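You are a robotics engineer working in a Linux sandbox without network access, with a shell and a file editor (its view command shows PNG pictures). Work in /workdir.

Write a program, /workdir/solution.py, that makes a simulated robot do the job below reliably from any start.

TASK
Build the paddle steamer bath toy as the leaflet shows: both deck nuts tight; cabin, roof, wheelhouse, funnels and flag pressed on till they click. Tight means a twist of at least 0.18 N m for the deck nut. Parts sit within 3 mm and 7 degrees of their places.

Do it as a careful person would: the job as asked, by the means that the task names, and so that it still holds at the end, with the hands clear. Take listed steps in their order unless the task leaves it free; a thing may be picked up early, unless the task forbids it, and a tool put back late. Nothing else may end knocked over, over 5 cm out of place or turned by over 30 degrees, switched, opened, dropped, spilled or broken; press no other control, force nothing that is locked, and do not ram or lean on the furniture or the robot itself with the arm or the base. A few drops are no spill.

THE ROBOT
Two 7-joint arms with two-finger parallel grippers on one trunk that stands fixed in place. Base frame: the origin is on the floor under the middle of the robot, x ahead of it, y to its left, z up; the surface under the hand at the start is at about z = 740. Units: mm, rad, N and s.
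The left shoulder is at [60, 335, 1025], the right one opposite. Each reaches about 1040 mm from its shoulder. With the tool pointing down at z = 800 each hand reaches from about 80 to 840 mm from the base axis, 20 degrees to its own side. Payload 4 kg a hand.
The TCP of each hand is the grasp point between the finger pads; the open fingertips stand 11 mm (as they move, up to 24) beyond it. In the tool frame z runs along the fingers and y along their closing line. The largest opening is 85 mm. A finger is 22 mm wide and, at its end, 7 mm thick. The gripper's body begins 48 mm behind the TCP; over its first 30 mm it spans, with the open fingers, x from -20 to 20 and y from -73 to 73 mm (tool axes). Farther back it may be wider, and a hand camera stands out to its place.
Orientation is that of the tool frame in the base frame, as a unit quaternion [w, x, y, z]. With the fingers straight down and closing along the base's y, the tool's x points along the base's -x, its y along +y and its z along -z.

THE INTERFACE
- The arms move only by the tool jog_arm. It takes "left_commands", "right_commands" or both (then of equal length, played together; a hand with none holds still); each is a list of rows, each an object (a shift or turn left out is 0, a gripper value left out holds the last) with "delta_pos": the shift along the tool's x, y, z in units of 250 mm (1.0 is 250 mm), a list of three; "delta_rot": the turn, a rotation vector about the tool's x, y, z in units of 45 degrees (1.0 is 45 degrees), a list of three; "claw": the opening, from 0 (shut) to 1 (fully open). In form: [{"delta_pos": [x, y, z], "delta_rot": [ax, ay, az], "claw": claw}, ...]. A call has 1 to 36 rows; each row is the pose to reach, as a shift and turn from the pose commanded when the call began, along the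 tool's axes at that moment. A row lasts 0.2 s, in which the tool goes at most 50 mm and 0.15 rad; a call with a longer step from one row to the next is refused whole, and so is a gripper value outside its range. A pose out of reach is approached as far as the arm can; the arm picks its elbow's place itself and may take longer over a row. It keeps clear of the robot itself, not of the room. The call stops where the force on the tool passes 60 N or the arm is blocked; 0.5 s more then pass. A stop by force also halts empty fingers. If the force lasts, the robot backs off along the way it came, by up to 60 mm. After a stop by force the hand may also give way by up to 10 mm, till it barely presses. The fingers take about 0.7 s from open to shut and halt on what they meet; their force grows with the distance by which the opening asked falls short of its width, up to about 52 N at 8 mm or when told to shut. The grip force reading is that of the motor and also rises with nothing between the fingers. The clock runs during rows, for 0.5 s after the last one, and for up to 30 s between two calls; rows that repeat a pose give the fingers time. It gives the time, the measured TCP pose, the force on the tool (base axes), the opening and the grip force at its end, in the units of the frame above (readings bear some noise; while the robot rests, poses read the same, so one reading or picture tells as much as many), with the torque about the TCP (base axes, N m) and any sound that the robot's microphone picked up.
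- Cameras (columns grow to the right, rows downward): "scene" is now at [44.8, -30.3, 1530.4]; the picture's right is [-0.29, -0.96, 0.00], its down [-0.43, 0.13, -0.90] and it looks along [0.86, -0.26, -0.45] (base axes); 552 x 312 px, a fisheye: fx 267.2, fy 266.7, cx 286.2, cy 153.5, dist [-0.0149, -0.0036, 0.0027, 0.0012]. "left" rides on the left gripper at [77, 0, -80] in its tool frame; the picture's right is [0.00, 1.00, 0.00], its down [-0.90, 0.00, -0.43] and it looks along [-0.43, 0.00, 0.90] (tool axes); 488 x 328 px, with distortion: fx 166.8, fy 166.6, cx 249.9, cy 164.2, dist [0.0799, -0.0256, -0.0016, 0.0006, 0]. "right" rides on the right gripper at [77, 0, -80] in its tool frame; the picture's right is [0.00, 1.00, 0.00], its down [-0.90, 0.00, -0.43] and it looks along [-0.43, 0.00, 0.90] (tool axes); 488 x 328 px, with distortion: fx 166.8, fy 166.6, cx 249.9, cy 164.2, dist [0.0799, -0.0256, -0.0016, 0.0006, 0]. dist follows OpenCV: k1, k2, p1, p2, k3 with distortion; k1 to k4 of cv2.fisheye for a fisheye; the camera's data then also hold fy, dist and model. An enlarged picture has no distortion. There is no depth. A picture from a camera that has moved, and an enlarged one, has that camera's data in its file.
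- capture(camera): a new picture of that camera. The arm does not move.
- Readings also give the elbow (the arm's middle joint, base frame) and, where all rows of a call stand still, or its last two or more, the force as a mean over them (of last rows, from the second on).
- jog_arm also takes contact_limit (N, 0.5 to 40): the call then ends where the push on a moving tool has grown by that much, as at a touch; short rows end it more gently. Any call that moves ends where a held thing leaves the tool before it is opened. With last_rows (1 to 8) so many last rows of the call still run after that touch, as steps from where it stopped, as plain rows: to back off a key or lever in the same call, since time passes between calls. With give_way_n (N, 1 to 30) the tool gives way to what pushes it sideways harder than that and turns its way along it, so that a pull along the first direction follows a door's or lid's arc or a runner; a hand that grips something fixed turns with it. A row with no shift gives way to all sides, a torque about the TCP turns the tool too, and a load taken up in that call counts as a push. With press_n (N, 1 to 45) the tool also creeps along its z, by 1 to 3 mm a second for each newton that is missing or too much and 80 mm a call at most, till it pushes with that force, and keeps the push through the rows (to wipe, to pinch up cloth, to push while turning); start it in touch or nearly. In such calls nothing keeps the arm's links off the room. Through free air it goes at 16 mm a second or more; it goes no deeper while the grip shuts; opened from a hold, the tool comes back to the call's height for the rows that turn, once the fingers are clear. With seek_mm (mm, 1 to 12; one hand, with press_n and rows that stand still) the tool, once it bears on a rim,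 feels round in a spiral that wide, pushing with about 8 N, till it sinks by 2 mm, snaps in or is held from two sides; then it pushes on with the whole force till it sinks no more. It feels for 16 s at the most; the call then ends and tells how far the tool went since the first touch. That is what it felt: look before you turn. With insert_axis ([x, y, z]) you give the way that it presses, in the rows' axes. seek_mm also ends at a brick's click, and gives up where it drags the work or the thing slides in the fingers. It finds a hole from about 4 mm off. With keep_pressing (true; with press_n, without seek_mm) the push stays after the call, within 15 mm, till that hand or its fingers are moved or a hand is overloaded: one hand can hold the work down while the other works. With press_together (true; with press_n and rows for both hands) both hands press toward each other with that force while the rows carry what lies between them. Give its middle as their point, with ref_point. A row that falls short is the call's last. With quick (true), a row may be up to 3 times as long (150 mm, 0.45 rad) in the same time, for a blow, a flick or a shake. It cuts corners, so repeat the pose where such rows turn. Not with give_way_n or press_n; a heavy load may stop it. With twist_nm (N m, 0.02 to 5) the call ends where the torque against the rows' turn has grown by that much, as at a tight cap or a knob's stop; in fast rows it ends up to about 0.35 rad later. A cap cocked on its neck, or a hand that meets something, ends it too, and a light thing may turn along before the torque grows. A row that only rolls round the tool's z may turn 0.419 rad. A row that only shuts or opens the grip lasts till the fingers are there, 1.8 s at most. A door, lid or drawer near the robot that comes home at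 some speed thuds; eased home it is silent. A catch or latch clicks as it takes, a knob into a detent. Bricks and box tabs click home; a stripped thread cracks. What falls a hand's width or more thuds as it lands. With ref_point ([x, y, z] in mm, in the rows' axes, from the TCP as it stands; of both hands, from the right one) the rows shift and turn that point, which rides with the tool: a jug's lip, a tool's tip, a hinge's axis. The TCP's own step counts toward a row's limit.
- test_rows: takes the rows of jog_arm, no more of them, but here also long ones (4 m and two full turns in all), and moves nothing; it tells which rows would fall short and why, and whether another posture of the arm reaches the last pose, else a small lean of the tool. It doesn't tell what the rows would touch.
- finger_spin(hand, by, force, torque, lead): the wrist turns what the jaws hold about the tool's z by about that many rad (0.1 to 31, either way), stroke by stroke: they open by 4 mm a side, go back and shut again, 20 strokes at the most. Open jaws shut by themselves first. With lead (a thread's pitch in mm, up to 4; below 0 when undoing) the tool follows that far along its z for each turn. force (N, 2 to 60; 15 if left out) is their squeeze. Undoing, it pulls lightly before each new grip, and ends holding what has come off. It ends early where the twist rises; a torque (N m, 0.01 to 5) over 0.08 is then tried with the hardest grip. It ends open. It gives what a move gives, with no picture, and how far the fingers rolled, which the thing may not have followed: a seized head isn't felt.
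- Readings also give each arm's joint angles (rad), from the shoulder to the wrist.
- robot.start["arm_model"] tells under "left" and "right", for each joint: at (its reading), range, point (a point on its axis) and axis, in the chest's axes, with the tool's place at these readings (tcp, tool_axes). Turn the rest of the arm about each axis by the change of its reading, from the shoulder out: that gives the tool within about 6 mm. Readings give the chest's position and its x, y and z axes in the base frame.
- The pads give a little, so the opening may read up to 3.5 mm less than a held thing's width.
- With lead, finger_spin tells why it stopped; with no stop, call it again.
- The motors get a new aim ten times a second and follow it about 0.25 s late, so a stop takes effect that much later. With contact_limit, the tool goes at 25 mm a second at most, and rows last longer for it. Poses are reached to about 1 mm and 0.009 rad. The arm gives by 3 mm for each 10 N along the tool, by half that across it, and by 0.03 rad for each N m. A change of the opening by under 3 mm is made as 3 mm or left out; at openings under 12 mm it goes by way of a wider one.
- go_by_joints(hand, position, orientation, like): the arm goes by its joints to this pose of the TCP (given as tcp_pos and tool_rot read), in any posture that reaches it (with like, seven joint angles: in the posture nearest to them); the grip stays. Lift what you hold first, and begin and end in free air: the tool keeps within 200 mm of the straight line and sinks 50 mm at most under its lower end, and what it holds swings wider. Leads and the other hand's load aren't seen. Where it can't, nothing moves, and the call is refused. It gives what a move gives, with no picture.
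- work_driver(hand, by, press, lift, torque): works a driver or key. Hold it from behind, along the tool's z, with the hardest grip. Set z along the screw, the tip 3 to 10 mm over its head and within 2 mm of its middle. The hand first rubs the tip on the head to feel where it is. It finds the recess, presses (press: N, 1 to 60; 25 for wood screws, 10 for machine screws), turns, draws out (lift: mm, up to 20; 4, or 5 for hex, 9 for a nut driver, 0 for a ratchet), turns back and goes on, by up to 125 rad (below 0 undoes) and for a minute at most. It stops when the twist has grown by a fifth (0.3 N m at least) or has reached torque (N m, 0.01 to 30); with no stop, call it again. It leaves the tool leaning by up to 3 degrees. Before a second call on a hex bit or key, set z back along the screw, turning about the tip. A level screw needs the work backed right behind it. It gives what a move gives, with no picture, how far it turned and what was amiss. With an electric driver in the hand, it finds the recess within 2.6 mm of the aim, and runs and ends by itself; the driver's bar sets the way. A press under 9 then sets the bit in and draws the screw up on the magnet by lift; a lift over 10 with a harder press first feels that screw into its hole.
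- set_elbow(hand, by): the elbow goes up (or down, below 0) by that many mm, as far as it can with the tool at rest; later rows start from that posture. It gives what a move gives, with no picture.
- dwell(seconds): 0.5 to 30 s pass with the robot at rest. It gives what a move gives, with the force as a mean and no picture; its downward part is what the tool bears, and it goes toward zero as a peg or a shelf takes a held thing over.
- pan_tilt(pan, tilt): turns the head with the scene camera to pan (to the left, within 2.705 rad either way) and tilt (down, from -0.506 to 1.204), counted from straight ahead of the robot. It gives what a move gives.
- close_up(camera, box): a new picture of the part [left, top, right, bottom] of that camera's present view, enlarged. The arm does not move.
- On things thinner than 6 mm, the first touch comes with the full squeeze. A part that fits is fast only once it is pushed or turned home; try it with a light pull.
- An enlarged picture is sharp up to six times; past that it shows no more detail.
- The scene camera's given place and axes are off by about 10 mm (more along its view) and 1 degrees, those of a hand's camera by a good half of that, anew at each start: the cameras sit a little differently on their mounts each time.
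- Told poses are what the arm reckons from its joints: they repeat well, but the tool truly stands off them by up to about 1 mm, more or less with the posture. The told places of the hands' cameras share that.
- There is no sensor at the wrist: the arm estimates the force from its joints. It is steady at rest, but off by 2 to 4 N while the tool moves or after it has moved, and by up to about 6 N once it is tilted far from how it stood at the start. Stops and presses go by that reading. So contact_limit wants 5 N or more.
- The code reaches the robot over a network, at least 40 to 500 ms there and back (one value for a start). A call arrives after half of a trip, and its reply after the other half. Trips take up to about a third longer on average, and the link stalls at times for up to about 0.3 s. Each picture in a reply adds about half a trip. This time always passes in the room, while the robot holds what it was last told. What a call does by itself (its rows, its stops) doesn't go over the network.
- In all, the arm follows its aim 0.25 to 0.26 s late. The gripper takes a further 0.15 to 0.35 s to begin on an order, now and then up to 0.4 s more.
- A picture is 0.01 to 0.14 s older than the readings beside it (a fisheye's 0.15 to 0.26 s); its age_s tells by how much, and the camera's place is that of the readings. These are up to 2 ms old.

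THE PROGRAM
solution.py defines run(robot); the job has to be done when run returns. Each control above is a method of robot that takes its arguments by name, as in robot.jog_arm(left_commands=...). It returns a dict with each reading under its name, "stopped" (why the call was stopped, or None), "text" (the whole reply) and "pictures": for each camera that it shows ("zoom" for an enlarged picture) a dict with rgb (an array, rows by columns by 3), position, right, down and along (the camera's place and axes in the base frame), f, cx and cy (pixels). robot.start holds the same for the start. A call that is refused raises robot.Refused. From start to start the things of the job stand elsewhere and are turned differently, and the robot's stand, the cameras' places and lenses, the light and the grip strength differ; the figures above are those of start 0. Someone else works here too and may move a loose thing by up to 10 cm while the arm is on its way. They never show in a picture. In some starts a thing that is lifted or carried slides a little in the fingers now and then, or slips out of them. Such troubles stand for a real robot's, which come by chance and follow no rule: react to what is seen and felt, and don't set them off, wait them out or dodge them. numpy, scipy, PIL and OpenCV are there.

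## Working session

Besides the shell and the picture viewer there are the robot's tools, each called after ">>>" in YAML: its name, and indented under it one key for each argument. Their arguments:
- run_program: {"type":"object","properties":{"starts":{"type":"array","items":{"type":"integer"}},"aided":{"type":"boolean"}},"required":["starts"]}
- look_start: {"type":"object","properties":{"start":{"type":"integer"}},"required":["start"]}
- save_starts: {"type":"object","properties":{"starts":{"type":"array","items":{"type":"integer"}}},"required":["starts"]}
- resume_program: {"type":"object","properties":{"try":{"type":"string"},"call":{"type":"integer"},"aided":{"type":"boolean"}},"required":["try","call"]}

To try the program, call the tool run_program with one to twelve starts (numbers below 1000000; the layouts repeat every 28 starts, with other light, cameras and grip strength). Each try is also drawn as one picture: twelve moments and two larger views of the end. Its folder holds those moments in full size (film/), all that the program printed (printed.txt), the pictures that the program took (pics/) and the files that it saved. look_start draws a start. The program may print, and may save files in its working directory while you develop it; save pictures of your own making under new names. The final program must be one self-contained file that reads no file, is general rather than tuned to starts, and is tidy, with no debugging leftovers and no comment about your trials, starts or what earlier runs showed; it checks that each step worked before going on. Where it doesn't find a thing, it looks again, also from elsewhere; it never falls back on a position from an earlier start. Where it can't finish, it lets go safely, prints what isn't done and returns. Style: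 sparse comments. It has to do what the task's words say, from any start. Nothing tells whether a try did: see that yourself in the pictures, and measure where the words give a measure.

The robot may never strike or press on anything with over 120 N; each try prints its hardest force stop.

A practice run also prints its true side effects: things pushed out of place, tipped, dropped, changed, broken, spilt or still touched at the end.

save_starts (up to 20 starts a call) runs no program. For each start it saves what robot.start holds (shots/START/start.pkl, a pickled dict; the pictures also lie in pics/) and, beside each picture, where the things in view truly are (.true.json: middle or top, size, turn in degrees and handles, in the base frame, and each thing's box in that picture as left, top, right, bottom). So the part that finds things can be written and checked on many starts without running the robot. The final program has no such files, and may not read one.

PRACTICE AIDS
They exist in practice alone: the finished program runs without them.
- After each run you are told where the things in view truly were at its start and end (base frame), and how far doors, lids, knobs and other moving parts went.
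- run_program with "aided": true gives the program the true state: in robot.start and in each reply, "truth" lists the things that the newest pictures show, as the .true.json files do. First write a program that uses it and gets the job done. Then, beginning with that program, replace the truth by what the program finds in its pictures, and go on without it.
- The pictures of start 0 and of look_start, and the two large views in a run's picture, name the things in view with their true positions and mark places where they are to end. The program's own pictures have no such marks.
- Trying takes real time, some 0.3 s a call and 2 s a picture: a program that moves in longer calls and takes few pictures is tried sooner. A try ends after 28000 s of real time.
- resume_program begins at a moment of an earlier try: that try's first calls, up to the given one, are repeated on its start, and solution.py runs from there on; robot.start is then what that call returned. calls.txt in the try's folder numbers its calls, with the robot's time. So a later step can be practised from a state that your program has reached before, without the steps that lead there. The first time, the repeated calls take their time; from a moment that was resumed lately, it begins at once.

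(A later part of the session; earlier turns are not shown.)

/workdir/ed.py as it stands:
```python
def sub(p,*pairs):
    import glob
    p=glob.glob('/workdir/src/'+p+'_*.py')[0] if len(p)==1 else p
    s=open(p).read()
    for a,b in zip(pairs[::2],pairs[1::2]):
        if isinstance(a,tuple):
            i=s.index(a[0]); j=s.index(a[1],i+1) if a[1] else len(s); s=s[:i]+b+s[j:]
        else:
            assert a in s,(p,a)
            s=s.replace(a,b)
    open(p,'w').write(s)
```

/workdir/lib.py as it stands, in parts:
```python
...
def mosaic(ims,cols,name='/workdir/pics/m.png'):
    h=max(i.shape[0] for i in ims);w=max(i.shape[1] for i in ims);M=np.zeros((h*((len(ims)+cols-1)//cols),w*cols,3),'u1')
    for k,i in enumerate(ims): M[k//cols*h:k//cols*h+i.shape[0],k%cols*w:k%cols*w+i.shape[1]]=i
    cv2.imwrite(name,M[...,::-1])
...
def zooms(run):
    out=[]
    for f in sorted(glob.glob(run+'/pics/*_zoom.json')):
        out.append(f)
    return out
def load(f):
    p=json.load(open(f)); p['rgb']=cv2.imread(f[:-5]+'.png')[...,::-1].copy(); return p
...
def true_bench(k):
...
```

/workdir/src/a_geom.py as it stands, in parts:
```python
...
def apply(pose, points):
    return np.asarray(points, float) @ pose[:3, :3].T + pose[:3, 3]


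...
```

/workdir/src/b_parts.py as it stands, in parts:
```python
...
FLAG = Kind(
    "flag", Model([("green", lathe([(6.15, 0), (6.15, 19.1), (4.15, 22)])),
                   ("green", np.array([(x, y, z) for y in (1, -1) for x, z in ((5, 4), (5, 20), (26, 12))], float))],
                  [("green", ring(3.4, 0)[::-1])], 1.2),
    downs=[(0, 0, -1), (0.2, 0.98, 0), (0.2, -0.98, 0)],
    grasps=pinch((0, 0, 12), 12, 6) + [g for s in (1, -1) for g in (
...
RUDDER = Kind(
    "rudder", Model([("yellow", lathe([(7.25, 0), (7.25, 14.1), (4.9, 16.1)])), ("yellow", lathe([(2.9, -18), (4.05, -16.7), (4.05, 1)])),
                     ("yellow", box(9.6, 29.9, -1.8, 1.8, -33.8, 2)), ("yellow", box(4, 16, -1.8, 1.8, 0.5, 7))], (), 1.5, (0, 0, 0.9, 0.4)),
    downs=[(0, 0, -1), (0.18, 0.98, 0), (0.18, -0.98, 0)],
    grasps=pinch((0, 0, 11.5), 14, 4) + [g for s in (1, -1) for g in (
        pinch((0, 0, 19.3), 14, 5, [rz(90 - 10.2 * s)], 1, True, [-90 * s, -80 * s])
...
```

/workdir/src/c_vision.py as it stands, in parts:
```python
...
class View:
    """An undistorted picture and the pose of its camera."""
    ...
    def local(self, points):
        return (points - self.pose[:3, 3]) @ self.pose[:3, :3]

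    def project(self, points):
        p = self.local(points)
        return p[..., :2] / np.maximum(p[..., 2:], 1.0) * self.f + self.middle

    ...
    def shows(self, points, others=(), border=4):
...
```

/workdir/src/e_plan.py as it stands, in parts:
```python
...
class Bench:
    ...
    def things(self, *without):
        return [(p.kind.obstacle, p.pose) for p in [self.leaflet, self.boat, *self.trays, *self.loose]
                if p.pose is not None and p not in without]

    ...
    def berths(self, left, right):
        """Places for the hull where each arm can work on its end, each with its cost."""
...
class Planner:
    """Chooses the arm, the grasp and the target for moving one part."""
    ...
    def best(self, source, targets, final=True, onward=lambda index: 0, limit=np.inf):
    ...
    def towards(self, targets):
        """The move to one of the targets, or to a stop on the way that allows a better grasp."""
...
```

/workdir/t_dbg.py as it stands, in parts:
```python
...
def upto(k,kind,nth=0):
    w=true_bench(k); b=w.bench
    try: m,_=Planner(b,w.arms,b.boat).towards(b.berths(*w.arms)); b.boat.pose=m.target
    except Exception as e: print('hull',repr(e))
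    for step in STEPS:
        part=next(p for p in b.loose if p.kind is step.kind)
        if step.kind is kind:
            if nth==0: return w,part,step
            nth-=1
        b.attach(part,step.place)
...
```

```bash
            return np.r_[np.ravel(errors) / 2, v[:6] / [8, 8, 15, 0.02, 0.02, 0.02], v[8] - bench.top]

        v = least_squares(misfit, np.r_[np.zeros(6), boat.pose[:3, 3], heading(boat.pose[:3, 0])], x_scale="jac").x
        note("mount", arm.name, twist(v), shift(*v[6:9]) @ rz(v[9]), "rms", 2 * np.std(misfit(v)[:-7]), arm.camera.gains)  # DEV
        if np.std(misfit(v)[:-7]) > 0.6:
            raise Setback("the views of the hull don't agree")
        arm.camera.mount, boat.pose = twist(v), shift(*v[6:9]) @ rz(v[9])

    def calibrate_head(self, view, seen):
        """Corrects the head's camera so that it sees the hull where the hands do."""
        bench, boat = self.bench, self.bench.boat
        fit = search(view, HULL, bench.area, lambda _: bench.top, bench.things(boat), [seen])
        if not fit or not alike(fit.pose, seen, 6, 2):
            raise Setback("the hull has moved")
        turn = np.cross(*unit(view.local(np.array([boat.centre, apply(seen, HULL.model.centre)]))))
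        guess = view.pose @ twist(np.r_[0, 0, 0, turn]) @ inv(view.pose) @ boat.pose
        fit = Fit(HULL.model, guess, [view], (10, 10, 25, 1, 1, 1.5), 10, pivot=view.pose)
        self.head.mount = inv(view.told) @ boat.pose @ inv(fit.pose) @ view.pose
        note("head", self.head.mount, self.head.gains, fit.score)  # DEV

    def find_table(self, view):
        """Finds the wooden edging at the front and the sides."""
        bench = self.bench
        for side, across, along in ((0, range(620, 420, -2), range(-400, 401, 40)),
                                    (2, range(-400, -780, -2), range(540, 1200, 20)), (3, range(400, 780, 2), range(540, 1200, 20))):
            strip = grid(across, along, [bench.top])[:, [1, 0, 2] if side else [0, 1, 2]]
            wood = np.median(sample(view.colour("cream"), view.project(strip).reshape(len(across), -1, 2)), 1) > 0.5
            if wood.any():
                bench.area[side] = across[np.argmax(wood)]

    def take_stock(self, view):
        bench = self.bench
        for part in [bench.leaflet, *bench.trays]:
            self.spot(view, part, FAINT_FIT)
        for part in bench.loose:
            if part.kind is MAST and bench.trays[0].pose is not None:
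                part.pose = bench.trays[0].pose @ shift(*MAST_HOLDER, TRAY_FLOOR)
            if not self.spot(view, part, SURE_FIT):
                part.pose = None

    def spot(self, view, part, least, place=None, radius=None):
        """Looks for a part in a view, all over the table or within radius of a place."""
        bench = self.bench
        region = np.repeat(place[:2], 2) + [-radius, radius] * 2 if radius else bench.area
        fit = search(view, part.kind, region, bench.floor if part in bench.loose else lambda _: bench.top, bench.things(part),
                     [] if part.pose is None else [part.pose])
        note("spot", part.kind.name, *([fit.score, fit.share, fit.pose] if fit else []))  # DEV
        if not fit or fit.score * ramp(fit.share, 0, 0.5) < least:
            return False
        if part is bench.boat and part.pose is not None:
            bench.move_boat(fit.pose)
        part.pose = fit.pose if part.pose is None else part.kind.nearest(fit.pose, part.pose)
        return True

    def search_around(self, arm, part, place, radius):
        """An enlarged view of the part if it lies within radius of the place. Otherwise it counts as lost."""
        if self.spot(arm.look(place[None], radius + part.kind.model.radius), part, FAIR_FIT, place, radius):
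            view = arm.look(part.corners, 30)
            if self.spot(view, part, FAIR_FIT, part.centre, 30):
                return view
        part.pose = None
        return None

    def find(self, parts):
        """Looks for lost parts with the hands' cameras, where the head's suggests and then all over the table."""
        if not parts:
            return
        bench, view = self.bench, self.head.view(self.panorama())
        fits = [(part, search(view, part.kind, bench.area, bench.floor, bench.things(part))) for part in parts]
        stations = [([part], apply(fit.pose, part.kind.model.centre), 50) for part, fit in fits if fit]
        stations += [(parts, np.array([bench.area[0] + x, bench.area[2:].mean() + y, bench.top + 20]), 150)
                     for y in (-440, -220, 0, 220, 440) for x in (110, 340)]
        for wanted, place, radius in stations:
            arm = min(self.arms, key=lambda a: norm(place - a.shoulder))
            for part in wanted:
                if part.pose is None:
                    self.travel(arm, self.clear_above(arm, self.vantage(arm, place)))
                    self.search_around(arm, part, place, radius)

    def inspect(self, arm, part):
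        """Measures a part and what lies around it from close by."""
        bench = self.bench
        view = arm.look(part.corners, 45)
        for other in [*bench.trays, *bench.loose]:
            if other is not part and other.pose is not None and view.shows(apply(other.pose, other.kind.model.points)).mean() > 0.08:
                fit = Fit(other.kind.model, other.pose, [view], (3, 3, 0.3, 0.1, 0.1, 2), 5, bench.things(other))
                if fit.score > 0.5 and (fit.share > 0.4 or other in bench.trays):
                    other.pose = fit.pose
        if not self.spot(view, part, FAIR_FIT, part.centre, 40):
            view = self.search_around(arm, part, part.centre, 130)
            if not view:
                raise Setback(f"the {part.kind.name} is not where it was")
        self.refine(part, [view])
        return view

    def refine(self, part, views):
        """Fits a part both as lying flat and as leaning on something, and keeps what fits clearly better."""
        model, others = part.kind.model, self.bench.things(part)
        flat = Fit(model, part.kind.settled(part.pose, self.bench.floor(part.centre)), views, (4, 4, 0.8, 0.2, 0.2, 5), 3, others)
        leaning = Fit(model, part.pose, views, (4, 4, 2, 8, 8, 5), 3, others)
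        part.pose = (leaning if leaning.score > flat.score + 0.1 else flat).pose
        note("refine", part.kind.name, flat.score, flat.pose, leaning.score, leaning.pose)  # DEV

    def sight_boat(self, arm):
        bench, boat = self.bench, self.bench.boat
        if arm.part:
            arm.part.pose = arm.tool @ arm.hold
        for least in (SURE_FIT, 0.33):
            view = arm.look(boat.corners)
            guess = boat.kind.settled(boat.pose, np.clip(boat.pose[2, 3], bench.top - 2, bench.top + 2))
            fit = Fit(boat.kind.model, guess, [view], (4, 4, 1.5, 0.3, 0.3, 2), 5, bench.things(boat))
            fit = fit.improved([shift(*offset) for offset in ring(7, 0, sides=6)] + [rz(4), rz(-4)], 0.6)
            note("sight", fit.score, fit.share, fit.change, fit.pose)  # DEV
            if fit.score > least:
                bench.move_boat(fit.pose)
                return view
            self.spot(arm.look(boat.corners, 110), boat, FAINT_FIT, boat.centre, 140)
        raise Setback("the boat is not where it was")

    def in_the_clear(self, arm, tools):
        cloud = self.bench.cloud(arm.part)
        cloud = cloud[cloud[:, 2] > self.bench.top + 28]
        bodies = [(arm.shape, np.eye(4))] + ([(arm.part.kind.model, arm.hold)] if arm.part else [])
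        return all(apply(tool @ at, model.corners)[:, 2].min() > self.bench.top + 45 and model.clearance(tool @ at, cloud, 15) >= 15
                   for tool in tools for model, at in bodies)

    def clear_above(self, arm, tool):
        tools = (arm.within_reach(shift(z=z) @ tool) for z in range(0, 200, 20))
        return next((tool for tool in tools if self.in_the_clear(arm, [tool])), arm.drawn_back(tool))

    def route(self, arm, goal):
        """Stops that lead over everything on the table."""
        for height in min(arm.tool[2, 3], goal[2, 3]) + np.arange(0, 260, 20):
            stops = [arm.within_reach(shift(z=max(0, height - end[2, 3])) @ end) for end in (arm.tool, goal)]
            if self.in_the_clear(arm, arm.path(*stops, pace=25)):
                break
        return [*stops, goal]

    def travel(self, arm, goal):
        if goal is not arm.parking and not arm.other.steadying:
            self.park(arm.other)
        if alike(goal, arm.tool, 15, 12):
            return arm.glide(goal)
        stops = self.route(arm, goal)
        if not arm.can_follow(arm.path(arm.tool, *stops)):
            arm.glide(*self.route(arm, arm.drawn_back(arm.tool)))
            arm.swing_to(arm.drawn_back(goal))
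            stops = self.route(arm, goal)
        arm.glide(*stops, pace=35 if arm.part else 45)
        if not alike(goal, arm.tool, 8, 4):
            arm.glide(goal)
        if not alike(goal, arm.tool, 8, 4):
            raise Setback(f"the {arm.name} arm fell short")

    def park(self, arm):
        if not alike(arm.tool, arm.parking, 30, 30):
            self.travel(arm, arm.parking)

    def close_in(self, part, plan, measure):
        """Brings the fingers to a part, measuring and planning afresh until the plan holds."""
        view = None
        for _ in range(6):
            move = plan()
            arm, goal = move.arm, part.pose @ move.grasp.tool
            note("plan", part.kind.name, arm.name, move.final, move.cost, move.grasp.width, move.opening, move.release, arm._chart(goal), arm._chart(move.target @ move.grasp.tool))  # DEV
            if view and alike(shift(z=HOVER) @ goal, arm.tool, 15, 12):
                break
            part.failed_grasps.append(goal)
            self.travel(arm, shift(z=HOVER) @ goal)
            part.failed_grasps.pop()
            view = measure(arm)
        else:
            raise Setback(f"no plan for the {part.kind.name} holds")
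        arm.glide(arm.tool @ inv(view.tool) @ shift(z=35) @ goal, opening=move.opening if move.grasp.width else 0)
        on_floor = apply(goal, gripper(move.grasp.width).corners)[:, 2].min() < self.bench.floor(part.centre) + 1.2
        if arm.feel([0, 0, -35 - 5 * on_floor], 7) < 31.5:
            part.failed_grasps.append(goal)
            raise Setback(f"the fingers met something above the {part.kind.name}")
        return move, view

    def take(self, part, move, tool):
        arm = move.arm
        arm.grip(0)
        note("off", inv(tool) @ part.pose @ move.grasp.tool)  # DEV
        if abs(arm.opening - move.grasp.width) > 4 or arm.opening < 2:
            part.failed_grasps.append(tool)
            raise Setback(f"the fingers missed the {part.kind.name}")
        slip = untwist(inv(tool) @ part.pose @ move.grasp.tool)
        arm.part, arm.hold = part, twist(slip * [1, 0, 1, 0, 1, 0]) @ inv(move.grasp.tool)
        arm.way_back = move._replace(target=part.pose, release=move.opening)

    def pick(self, part, choose):
        """Lifts a part off the table with the move that choose gets from a planner."""
        if part.pose is None:
            self.find([part])
        if part.pose is None:
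            raise Setback(f"the {part.kind.name} is nowhere to be seen")
        measure = self.sight_boat if part is self.bench.boat else lambda arm: self.inspect(arm, part)
        move, view = self.close_in(part, lambda: choose(Planner(self.bench, self.arms, part)), measure)
        close = move.arm.look(part.corners)
        self.refine(part, [view, close])
        self.take(part, move, close.tool)
        move.arm.rise(HOVER)
        return move

    def weigh_up(self, arm, below=0):
        """Measures how the part sits in the fingers. The view also shows that many mm below it."""
        part, model = arm.part, arm.part.kind.model
        if arm.opening < 2:
            raise Setback(f"the {part.kind.name} has slipped out")
        part.pose = arm.tool @ arm.hold
        view = arm.look(np.vstack([part.corners, part.corners - [0, 0, below]]))
        fit = Fit(model, view.tool @ arm.hold, [view], (1, 1, 0.5, 0.3, 0.5, 0.3), 3, self.bench.things(part), view.tool @ shift(z=15))
        fit = fit.improved([shift(4), shift(-4), shift(z=4), shift(z=-4), ry(8), ry(-8)], 0.7)
        note("hold", fit.score, fit.share, inv(view.tool @ shift(z=15)) @ fit.pose @ inv(arm.hold) @ shift(z=15))  # DEV
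        arm.hold, part.pose = inv(view.tool) @ fit.pose, fit.pose
        return view

    def let_go(self, arm, opening):
        arm.ease_off()
        if arm.part:
            arm.part.pose = arm.tool @ arm.hold
        arm.grip(opening)
        arm.part, arm.hold, arm.steadying = None, None, False
        arm.rise(HOVER)
        arm.grip(WIDE_OPEN)

    def put_down(self, move):
        arm = move.arm
        self.travel(arm, shift(z=HOVER) @ move.target @ move.grasp.tool)
        self.weigh_up(arm)
        arm.glide(shift(z=25) @ move.target @ inv(arm.hold), pace=20)
        arm.feel([0, 0, -28], 6)
        self.let_go(arm, move.release)

    def recover(self):
        """Frees both hands. A part in the air goes back to where it was taken."""
        for arm in sorted(self.arms, key=lambda a: a.steadying):
            part = arm.part
            if part and part.seat is None and arm.opening > 2:
                self.put_down(arm.way_back)
            elif part and part.seat is None:
                arm.part = None
                part.pose = HULL.settled(arm.tool @ arm.hold, self.bench.top) if part.kind is HULL else None
            if arm.opening < WIDE_OPEN - 3 or arm.read("wrist_force")[2] > 7:
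                self.let_go(arm, min(arm.opening + 6, WIDE_OPEN))

    def persist(self, action, *arguments):
        for tries_left in range(7)[::-1]:
            try:
                self.recover()
                return action(*arguments)
            except Setback as setback:
                if not tries_left:
                    raise
                print(f"Trying again: {setback}")
EOF
cat > src/g_build.py <<'EOF'


# ---------------------------------------------------------------- building

NUT_TWIST, NUT_PITCH = 0.27, 1.25


class Builder(Worker):
    def berth_hull(self):
        """Moves the hull to where both arms can work on it, clearing that place first."""
        bench = self.bench
        berths = bench.berths(*self.arms)
        for part in bench.in_the_way(berths[0][0]):
            move = self.pick(part, lambda planner: planner.off(berths[0][0]))
            self.put_down(move)
            self.inspect(move.arm, part)
        berths = [berth for berth in berths if not bench.in_the_way(berth[0])]
        move = self.pick(bench.boat, lambda planner: planner.towards(berths))
        self.put_down(move)
        self.sight_boat(move.arm)
        if not alike(bench.boat.pose, move.target, 10, 5):
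            raise Setback("the hull is off its berth")

    def find_seat(self, arm, part, step, view):
        """Measures the boat, then the part that takes the new one, and returns the new one's place."""
        bench = self.bench
        boat = apply(bench.boat.pose, bench.boat.kind.model.points)
        views = [view, arm.look(boat[norm((boat - (bench.boat.pose @ step.place)[:3, 3])[:, :2], axis=1) < 75])]
        fit = Fit(bench.boat.kind.model, bench.boat.pose, views, (0.5, 0.5, 0.4, 0.1, 0.1, 0.2), 2, bench.things(bench.boat))
        note("boat", fit.score, fit.share, fit.change)  # DEV
        bench.move_boat(fit.pose)
        others = bench.things(bench.boat) + [(kind.model, fit.pose @ place) for kind, place in bench.built if kind is not step.host]
        host = fit.pose @ bench.place_of(step.host)
        tilt, reach = (1.5, 3) if step.host is MAST else (0.05, 1.5)
        fit = Fit(step.host.model, host, views, (0.3, 0.3, 0.1, tilt, tilt, 0.3), reach, others, host)
        note("host", fit.score, fit.share, fit.change)  # DEV
        return part.kind.matched(fit.pose @ inv(bench.place_of(step.host)) @ step.place, part.pose)

    def line_up(self, arm, step, aim):
        """Brings the held part just over its place, aim mm aside. Returns the place and the height above it."""
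        part = arm.part
        for rounds_left in range(7)[::-1]:
            seat = self.find_seat(arm, part, step, self.weigh_up(arm, 12))
            askew = heading((inv(seat) @ part.pose)[:3, 0])
            goal = shift(*aim[:2], step.entry + 3) @ seat @ rz(askew if step.askew and abs(askew) > 7 else 0)
            error = apply(goal, part.kind.model.corners) - part.corners
            miss = norm(error[:, :2], axis=1).mean()
            note("error", error.mean(0), miss)  # DEV
            if miss < (0.28 if rounds_left > 2 else 0.6) and abs(error[:, 2].mean()) < 2:
                return seat, step.entry + 3 - error[:, 2].mean()
            tool = goal @ inv(part.pose) @ arm.tool
            if not alike(tool, arm.tool, 200, 25):
                break
            arm.glide(shift(z=max(12, arm.tool[2, 3] - tool[2, 3])) @ tool, tool, pace=8)
        raise Setback(f"the {part.kind.name} doesn't line up")

    def insert(self, move, step):
        """Lowers the held part into its place, feeling for it if it lands on an edge, and lets go."""
        arm, part = move.arm, move.arm.part
        spare = step.entry - 3 if step.fastening else 2
        for aim in [np.zeros(3), *ring(0.8, 0, sides=3)]:
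            seat, height = self.line_up(arm, step, aim)
            bottom = arm.tool[2, 3] - height + (8 if move.target[2, 3] > seat[2, 3] + 4 else 0)
            self.link.heard = ""
            arm.feel([0, 0, bottom - 2 - arm.tool[2, 3]], 8)
            note("LEFT", step.kind.name, arm.tool[2, 3] - bottom)  # DEV
            if arm.tool[2, 3] > bottom + spare:
                arm.feel([0, 0, bottom - 8 - arm.tool[2, 3]], 12)
            if arm.tool[2, 3] > bottom + spare:
                arm.look(part.corners, 15)  # DEV
                arm.press(12, seek_mm=3)
                note("SOUGHT", step.kind.name, arm.tool[2, 3] - bottom)  # DEV
            if arm.tool[2, 3] < bottom + spare:
                if step.fastening == "click" and lean(arm.tool) > 145 and alike(arm.tool @ arm.hold, seat, 15, 3.5):
                    arm.press(20)
                    note("PRESSED", step.kind.name, arm.tool[2, 3] - bottom)  # DEV
                part.seat, part.fast = seat, step.fastening == "click" and "click" in self.link.heard
                return self.let_go(arm, move.release)
            arm.rise(step.entry)
            self.sight_boat(arm)
        raise Setback(f"the {part.kind.name} doesn't go in")

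    def bring(self, part, step):
        bench = self.bench
        seat = bench.boat.pose @ step.place
        targets = [(seat, 0)] + [(seat @ askew, 2 + turn_between(askew, np.eye(4)) / 180) for askew in step.askew]
        for _ in range(4):
            move = self.pick(part, lambda planner: planner.towards(targets))
            if move.final:
                break
            self.put_down(move)
            self.inspect(move.arm, part)
        else:
            raise Setback(f"no grasp brings the {part.kind.name} to its place")
        arm = move.arm
        # From straight above, the deck would hide the hull.
        aside = shift(*-100 * bench.boat.pose[:3, 1] * (part.kind is DECK))
        self.travel(arm, aside @ shift(z=min(step.entry + 30, 58)) @ move.target @ inv(arm.hold))
        self.sight_boat(arm)
        arm.glide(shift(*(bench.boat.pose @ step.place - aside @ seat)[:2, 3]) @ arm.tool, pace=20)
        self.insert(move, step)
        return arm

    def gauge(self, arm, part, step):
        """Measures a part that sits on the boat, and its place."""
        self.sight_boat(arm)
        view = arm.look(part.corners, 15)
        part.seat = self.find_seat(arm, part, step, view)
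        guess = shift(*(part.seat - part.pose)[:2, 3]) @ part.pose
        fit = Fit(part.kind.model, guess, [view], (0.5, 0.5, 3, 1, 1, 8), 4, self.bench.things(part), shift(*guess[:3, 3]))
        fit = fit.improved([shift(z=z) for z in (-8, -4, 4)] + [rz(a) for a in (-30, -15, 15, 30) if step.askew], 0.7)
        note("RESULT", step.kind.name, fit.score, fit.share, inv(part.seat) @ part.kind.matched(fit.pose, part.seat))  # DEV
        if fit.score < 0.25 and not part.fast:
            part.pose = part.seat = None
            raise Setback(f"the {part.kind.name} is not on the boat")
        part.pose = part.kind.matched(fit.pose, part.seat)
        return view

    def right(self, part, step):
        """Takes a part on the boat from above, and turns and lowers it into its place."""
        move, view = self.close_in(part, lambda: Planner(self.bench, self.arms, part, 45).straight_to(part.seat),
                                   lambda arm: self.gauge(arm, part, step))
        arm, height = move.arm, (part.pose - part.seat)[2, 3]
        self.take(part, move, arm.look(part.corners).tool)
        if not step.askew or height > step.entry - 2:
            part.seat = None
            arm.rise(step.entry + 10)
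            self.insert(move, step)
            return arm
        pivot = part.pose[:3, 3]
        turn = arm.spin_to(about(pivot, rz(heading(part.seat[:3, 0]) - heading(part.pose[:3, 0]))) @ arm.tool)
        arm.jog([about(pivot, rz(a)) @ arm.tool for a in np.r_[np.linspace(0, turn, 3 + int(abs(turn) / 5)), turn]])
        arm.feel([0, 0, -height - 3], 8)
        part.fast = part.fast or "click" in self.link.heard
        self.let_go(arm, move.release)
        return arm

    def touch(self, arms, point, keep_off=()):
        """Sets the shut fingertips of one of the arms on a point, given in the boat's frame."""
        bench, spot = self.bench, Part(SPOT)

        def plan():
            spot.pose = shift(*apply(bench.boat.pose, point)) @ shift(z=8)
            return Planner(bench, arms, spot, keep_off=keep_off).straight_to(spot.pose)

        arm = self.close_in(spot, plan, self.sight_boat)[0].arm
        arm.feel([0, 0, -14], 6)
        return arm

    def press_home(self, part, step):
        arm = self.touch(self.arms, apply(inv(self.bench.boat.pose) @ part.pose, [0, 0, part.kind.model.corners[:, 2].max()]))
        for force in (20, 32, 45):
            if "click" not in self.link.heard or part.fast:
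                arm.press(force)
        part.fast = "click" in self.link.heard
        arm.rise(HOVER)
        arm.grip(WIDE_OPEN)
        return arm

    def screw_down(self, part, step):
        """One hand holds the far end of the boat down while the other turns the nut."""
        bench = self.bench
        far_end = [MAST_X, 0, 62] if step.place[0, 3] > 0 else [STUDS[1], 0, 62]
        helper = self.arms[0 if apply(bench.boat.pose, far_end)[1] > part.centre[1] else 1]
        sweep = lathe([(radius, z) for radius in (60, 100, 140) for z in range(80, 400, 15)]) + part.centre
        self.touch([helper], far_end, [sweep]).press(15, keep_pressing=True)
        helper.steadying, arm = True, helper.other
        self.close_in(part, lambda: Planner(bench, [arm], part, 4).straight_to(part.pose), lambda _: self.centre_nut(arm, part, step))
        for _ in range(6):
            reply = self.link("finger_spin", hand=arm.name, by=22, force=20, torque=NUT_TWIST, lead=NUT_PITCH)
            if "stopped" in reply["text"]:
                break
        part.fast = "rose to the torque" in reply["text"]
        if part.fast:
            part.pose = part.seat
        self.let_go(arm, arm.opening)
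        self.let_go(helper, 0)
        return arm

    def centre_nut(self, arm, part, step):
        view = self.gauge(arm, part, step)
        part.pose = shift(*part.seat[:2, 3], part.pose[2, 3])
        return view

    def next_action(self, part, step):
        """What the part still needs, if anything."""
        if part.seat is None:
            return self.bring
        offset = (part.pose - part.seat)[:3, 3]
        straight = norm(offset[:2]) < 2.3 and turn_between(part.pose, part.seat) < 4
        if straight and offset[2] < 2 and (part.fast or not step.fastening):
            return None
        if offset[2] > step.entry - 2 or not step.fastening or step.askew and not straight:
            return self.right
        return self.screw_down if step.fastening == "screw" else self.press_home

    def install(self, step):
        part = min((p for p in self.bench.loose if p.kind is step.kind), key=lambda p: (p.seat is None, p.pose is None))
        for _ in range(6):
            action = self.next_action(part, step)
            if not action:
                return self.bench.attach(part, step.place)
            note("ACTION", action.__name__, part.kind.name, self.link.state["time"])  # DEV
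            self.gauge(action(part, step), part, step)
        raise Setback(f"the {part.kind.name} doesn't settle in its place")

    def stand_back(self):
        for arm in sorted(self.arms, key=lambda a: -a.tool[2, 3]):
            self.park(arm)


def run(robot):
    builder = Builder(robot)
    jobs = [("setting up", builder.get_ready), ("hull", builder.berth_hull)]
    jobs += [(step.kind.name, functools.partial(builder.install, step)) for step in STEPS]
    jobs = resumed(builder, jobs)  # DEV
    try:
        while jobs:
            checkpoint(builder, len(jobs))  # DEV
            builder.persist(jobs[0][1])
            jobs.pop(0)
        print("The steamer is built.")
    except Setback as setback:
        print(f"Stopped: {setback}. Not done: {', '.join(name for name, _ in jobs)}.")
    try:
        builder.persist(builder.stand_back)
    except Setback as setback:
        print(f"The hands are not clear: {setback}.")
EOF
python3 - <<'EOF'
from ed import sub
sub('f','def persist(self, action, *arguments):','def persist(self, action):','action(*arguments)','action()')
sub('d','''    def path(self''','''    def spin_to(self, tool):
        return self._chart(tool)[6] - self._chart(self.tool)[6]

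    def path(self''')
sub('z','''_run = run
''','''_RESUME = globals().get("_RESUME")
def _cams(b): return [b.head] + [a.camera for a in b.arms]
def checkpoint(b, left):
    if left > 15: return
    be = b.bench
    st = dict(left=left, call=_LOG.get("calls"), area=be.area, fixed=[p.pose for p in [be.leaflet, be.boat, *be.trays]], loose=[(p.kind.name, p.pose) for p in be.loose],
              cams=[(c.mount, c.gains, {k: (v.shape if k == "rgb" else v) for k, v in c.lens.items()}) for c in _cams(b)])
    _LOG["states"].append(st); _log("CHECKPOINT", 14 - left, "call", _LOG.get("calls"), "t", b.link.state.get("time"))
def resumed(b, jobs):
    st = _RESUME
    if not st: return jobs
    be = b.bench; be.area = np.array(st["area"]); _LOG["calls"] = st["call"]
    for step in STEPS[:max(0, 14 - st["left"])]: be.attach(next(p for p in be.loose if p.kind is step.kind), step.place)
    for p, pose in zip([be.leaflet, be.boat, *be.trays] + be.loose, st["fixed"] + [q for _, q in st["loose"]]): p.pose = None if pose is None else np.array(pose)
    for c, (m, g, lens) in zip(_cams(b), st["cams"]): c.mount, c.gains, c.lens = np.array(m), np.array(g), dict(lens, rgb=np.zeros(lens["rgb"]))
    return jobs[-st["left"]:][:st.get("count", 99)] if "count" not in st else jobs[-st["left"]:]
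_run = run
''','''    try: _run(robot)''','''    if _RESUME: robot.start["pictures"] = dict(left=0, right=0, scene=0)
    try: _run(robot)''')
sub('z','return jobs[-st["left"]:][:st.get("count", 99)] if "count" not in st else jobs[-st["left"]:]','return jobs[-st["left"]:]')
sub('t_plan.py',("    try:\n        m,_=","    for step in STEPS"),'''    try:
        B=b.berths(*w.arms)
        for p in b.in_the_way(B[0][0]): m=Planner(b,w.arms,p).off(B[0][0]); p.pose=m.target; out.append('clear '+p.kind.name)
        m=Planner(b,w.arms,b.boat).towards([x for x in B if not b.in_the_way(x[0])]); b.boat.pose=m.target; out.append('hull %.1f'%m.cost)
    except Setback as e: out.append('HULL FAIL')
''','m,final=Planner','m=Planner','if final: break','if m.final: break','m.cost>5','m.cost>7.5',
'''        b.attach(''','''        try:
            def touch(arms,pt,keep=()):
                sp=Part(SPOT); sp.pose=shift(*apply(b.boat.pose,pt))@shift(z=8); m=Planner(b,arms,sp,keep_off=keep).straight_to(sp.pose); t=180-lean(sp.pose@m.grasp.tool)
                if t>1 or m.cost>1.5: out.append('touch %s %.0f/%.1f'%(step.kind.name[-5:],t,m.cost))
            if step.askew:
                m=Planner(b,w.arms,part,45).straight_to(seat); t=180-lean(seat@m.grasp.tool)
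                if t>1: out.append('right %.0f'%t)
            if step.fastening=='click': touch(w.arms,apply(step.place,[0,0,step.kind.model.corners[:,2].max()]))
            if step.fastening=='screw':
                far=[MAST_X,0,62] if step.place[0,3]>0 else [102,0,62]; h=w.arms[0 if apply(b.boat.pose,far)[1]>part.centre[1] else 1]
                touch([h],far,[lathe([(r, z) for r in (60, 100, 140) for z in range(80, 400, 15)]) + part.centre]); Planner(b,[h.other],part,4).straight_to(part.pose)
        except Setback as e: out.append('AFTER FAIL '+step.kind.name)
        b.attach(''')
EOF
sh tp.sh
```

```text
0 14s hull 4.3 | touch k nut 40/1.8 | right 10
1 12s hull 4.1 | touch k nut 20/1.9 | wheelh r8(50>50) l0(0>0) | right 20
2 11s hull 4.9 | touch k nut 40/1.8 | cabin r11(20>20) l1(20>20) | rudder r11(10>0) r6(10>80) | right 10
3 14s hull 5.4 | touch k nut 30/1.4 | wheelh r9(50>50) r0(10>10) | funnel r7(10>10) r3(20>70) | funnel r7(0>0) r2(0>90) | rudder FAIL | AFTER FAIL rudder
4 13s hull 4.0 | touch k nut 30/1.4 | cabin r11(20>20) l0(10>10) | rudder r35(0>0) r8(10>80) r1(10>10) | right 20
5 10s hull 5.8 | touch k nut 40/1.8 | right 10
6 11s hull 5.4 | touch k nut 40/1.8 | flag r8(0>90) | right 10
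7 11s hull 5.7 | touch k nut 40/1.8 | cabin r11(20>20) l1(20>20) | right 20
8 11s hull 6.1 | touch k nut 40/1.9 | cabin r14(20>20) r1(0>0) | rudder r36(0>0) r8(10>80) r1(10>10) | right 20
9 11s hull 2.6 | touch k nut 20/1.9 | cabin r11(20>20) l0(10>10) | right 20
10 12s hull 3.3 | touch k nut 30/1.4 | cabin r10(20>20) r0(10>10) | right 10
11 11s hull 3.8 | touch k nut 30/1.4 | cabin r11(20>20) l0(10>10) | right 20
12 13s hull 5.7 | touch k nut 40/1.8 | funnel r9(0>0) r3(10>80) | right 20
13 10s hull 3.7 | touch k nut 30/1.4 | cabin r11(20>20) l1(10>10) | rudder FAIL | AFTER FAIL rudder
14 15s hull 6.1 | touch k nut 40/1.8 | cabin r11(20>20) l1(20>20) | flag r11(0>0) r6(0>90) | right 20
15 12s clear rudder | hull 11.0 | touch k nut 40/1.8 | right 10
16 13s hull 4.9 | touch k nut 20/1.9 | cabin r10(20>20) r0(10>10) | flag r11(0>0) r6(0>90) | rudder r34(0>0) r8(10>80) r1(10>10) | right 20
17 14s hull 5.3 | touch k nut 20/1.9 | cabin r10(20>20) r0(0>0) | rudder r34(0>0) r8(10>80) r2(30>30) | right 20
18 12s hull 2.6 | touch k nut 20/1.9 | funnel r8(0>0) r2(10>80) | right 20
19 12s hull 3.2 | touch k nut 20/1.9 | cabin r10(20>20) l0(10>10) | flag r10(0>90) | rudder r8(10>80) l2(0>0) | right 20
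20 13s hull 6.5 | touch k nut 40/1.8 | rudder r9(10>80) | right 10
21 12s hull 3.9 | touch k nut 40/1.8 | right 10
22 12s hull 4.7 | touch k nut 30/1.4 | cabin r11(20>20) l1(20>20) | flag r11(0>0) r6(0>90) | rudder FAIL | AFTER FAIL rudder
23 11s hull 4.2 | touch k nut 30/1.4 | rudder r37(0>0) r8(10>80) r1(10>10) | right 20
24 13s hull 5.9 | touch k nut 40/1.8 | cabin r11(20>20) r1(10>10) | funnel r8(18>80) | flag r12(0>0) r6(0>90) | rudder r11(0>0) r6(10>80) | right 10
25 12s hull 7.1 | touch k nut 30/1.4 | cabin r13(20>20) r0(0>0) | touch unnel 10/0.4 | rudder FAIL | AFTER FAIL rudder
26 10s hull 4.3 | touch k nut 40/1.8 | right 20
27 10s hull 6.3 | touch k nut 30/1.4 | flag FAIL | AFTER FAIL flag | right 20
```

```bash
cd /workdir && python3 - <<'EOF'
from ed import sub
sub('t_dbg.py','m,_=Planner(b,w.arms,b.boat).towards(b.berths(*w.arms))','m=Planner(b,w.arms,b.boat).towards(b.berths(*w.arms))')
EOF
cat > t_map2.py <<'EOF'
from t_dbg import *
ims=[]
for k,kind in [(3,RUDDER),(13,RUDDER),(22,RUDDER),(25,RUDDER),(4,RUDDER),(8,RUDDER),(16,RUDDER),(27,FLAG)]:
    w,p,s=upto(k,kind); b=w.bench; im=np.full((300,300,3),255,'u1'); c=p.centre; px=lambda q:np.c_[150-(q[:,1]-c[1])*2.5,150-(q[:,0]-c[0])*2.5].round().astype(np.int32)
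    for m,pose in b.things():
        for _,q in m.solids: cv2.polylines(im,[cv2.convexHull(px(apply(pose,q)))],True,(255,0,0) if m is kind.model else (0,0,0),1)
    cv2.putText(im,str(k),(4,16),0,.5,(0,0,255),1); ims.append(im)
mosaic(ims,4)
EOF
python3 t_map2.py
```

```text
(no output)
```

View /workdir/pics/m.png

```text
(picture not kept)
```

```bash
cd /workdir && cat > t_crop.py <<'EOF'
from lib import *
ims=[]
for s in (59,32,36,33,34,58,35,37):
    run='runs/011_start%d'%s; w=true_bench(s%28); c=apply(w.bench.trays[0].pose,[-85,-60,10]); best=None
    for f in zooms(run):
        v=View(load(f)); z=v.local(c)[2]
        if z>0 and v.shows(c[None],border=30)[0] and (best is None or z/v.f<best[0]): best=(z/v.f,v)
    mm,v=best; q=v.project(c); k=mm*2.4
    im=cv2.warpAffine(np.clip(v.rgb,0,255).astype('u1'),np.c_[k*np.eye(2),np.array([200,170])-k*q],(400,340),flags=cv2.INTER_CUBIC); cv2.putText(im,str(s%28),(4,16),0,.5,(255,255,0),1); ims.append(im)
mosaic(ims,4)
EOF
python3 t_crop.py
```

```text
(no output)
```

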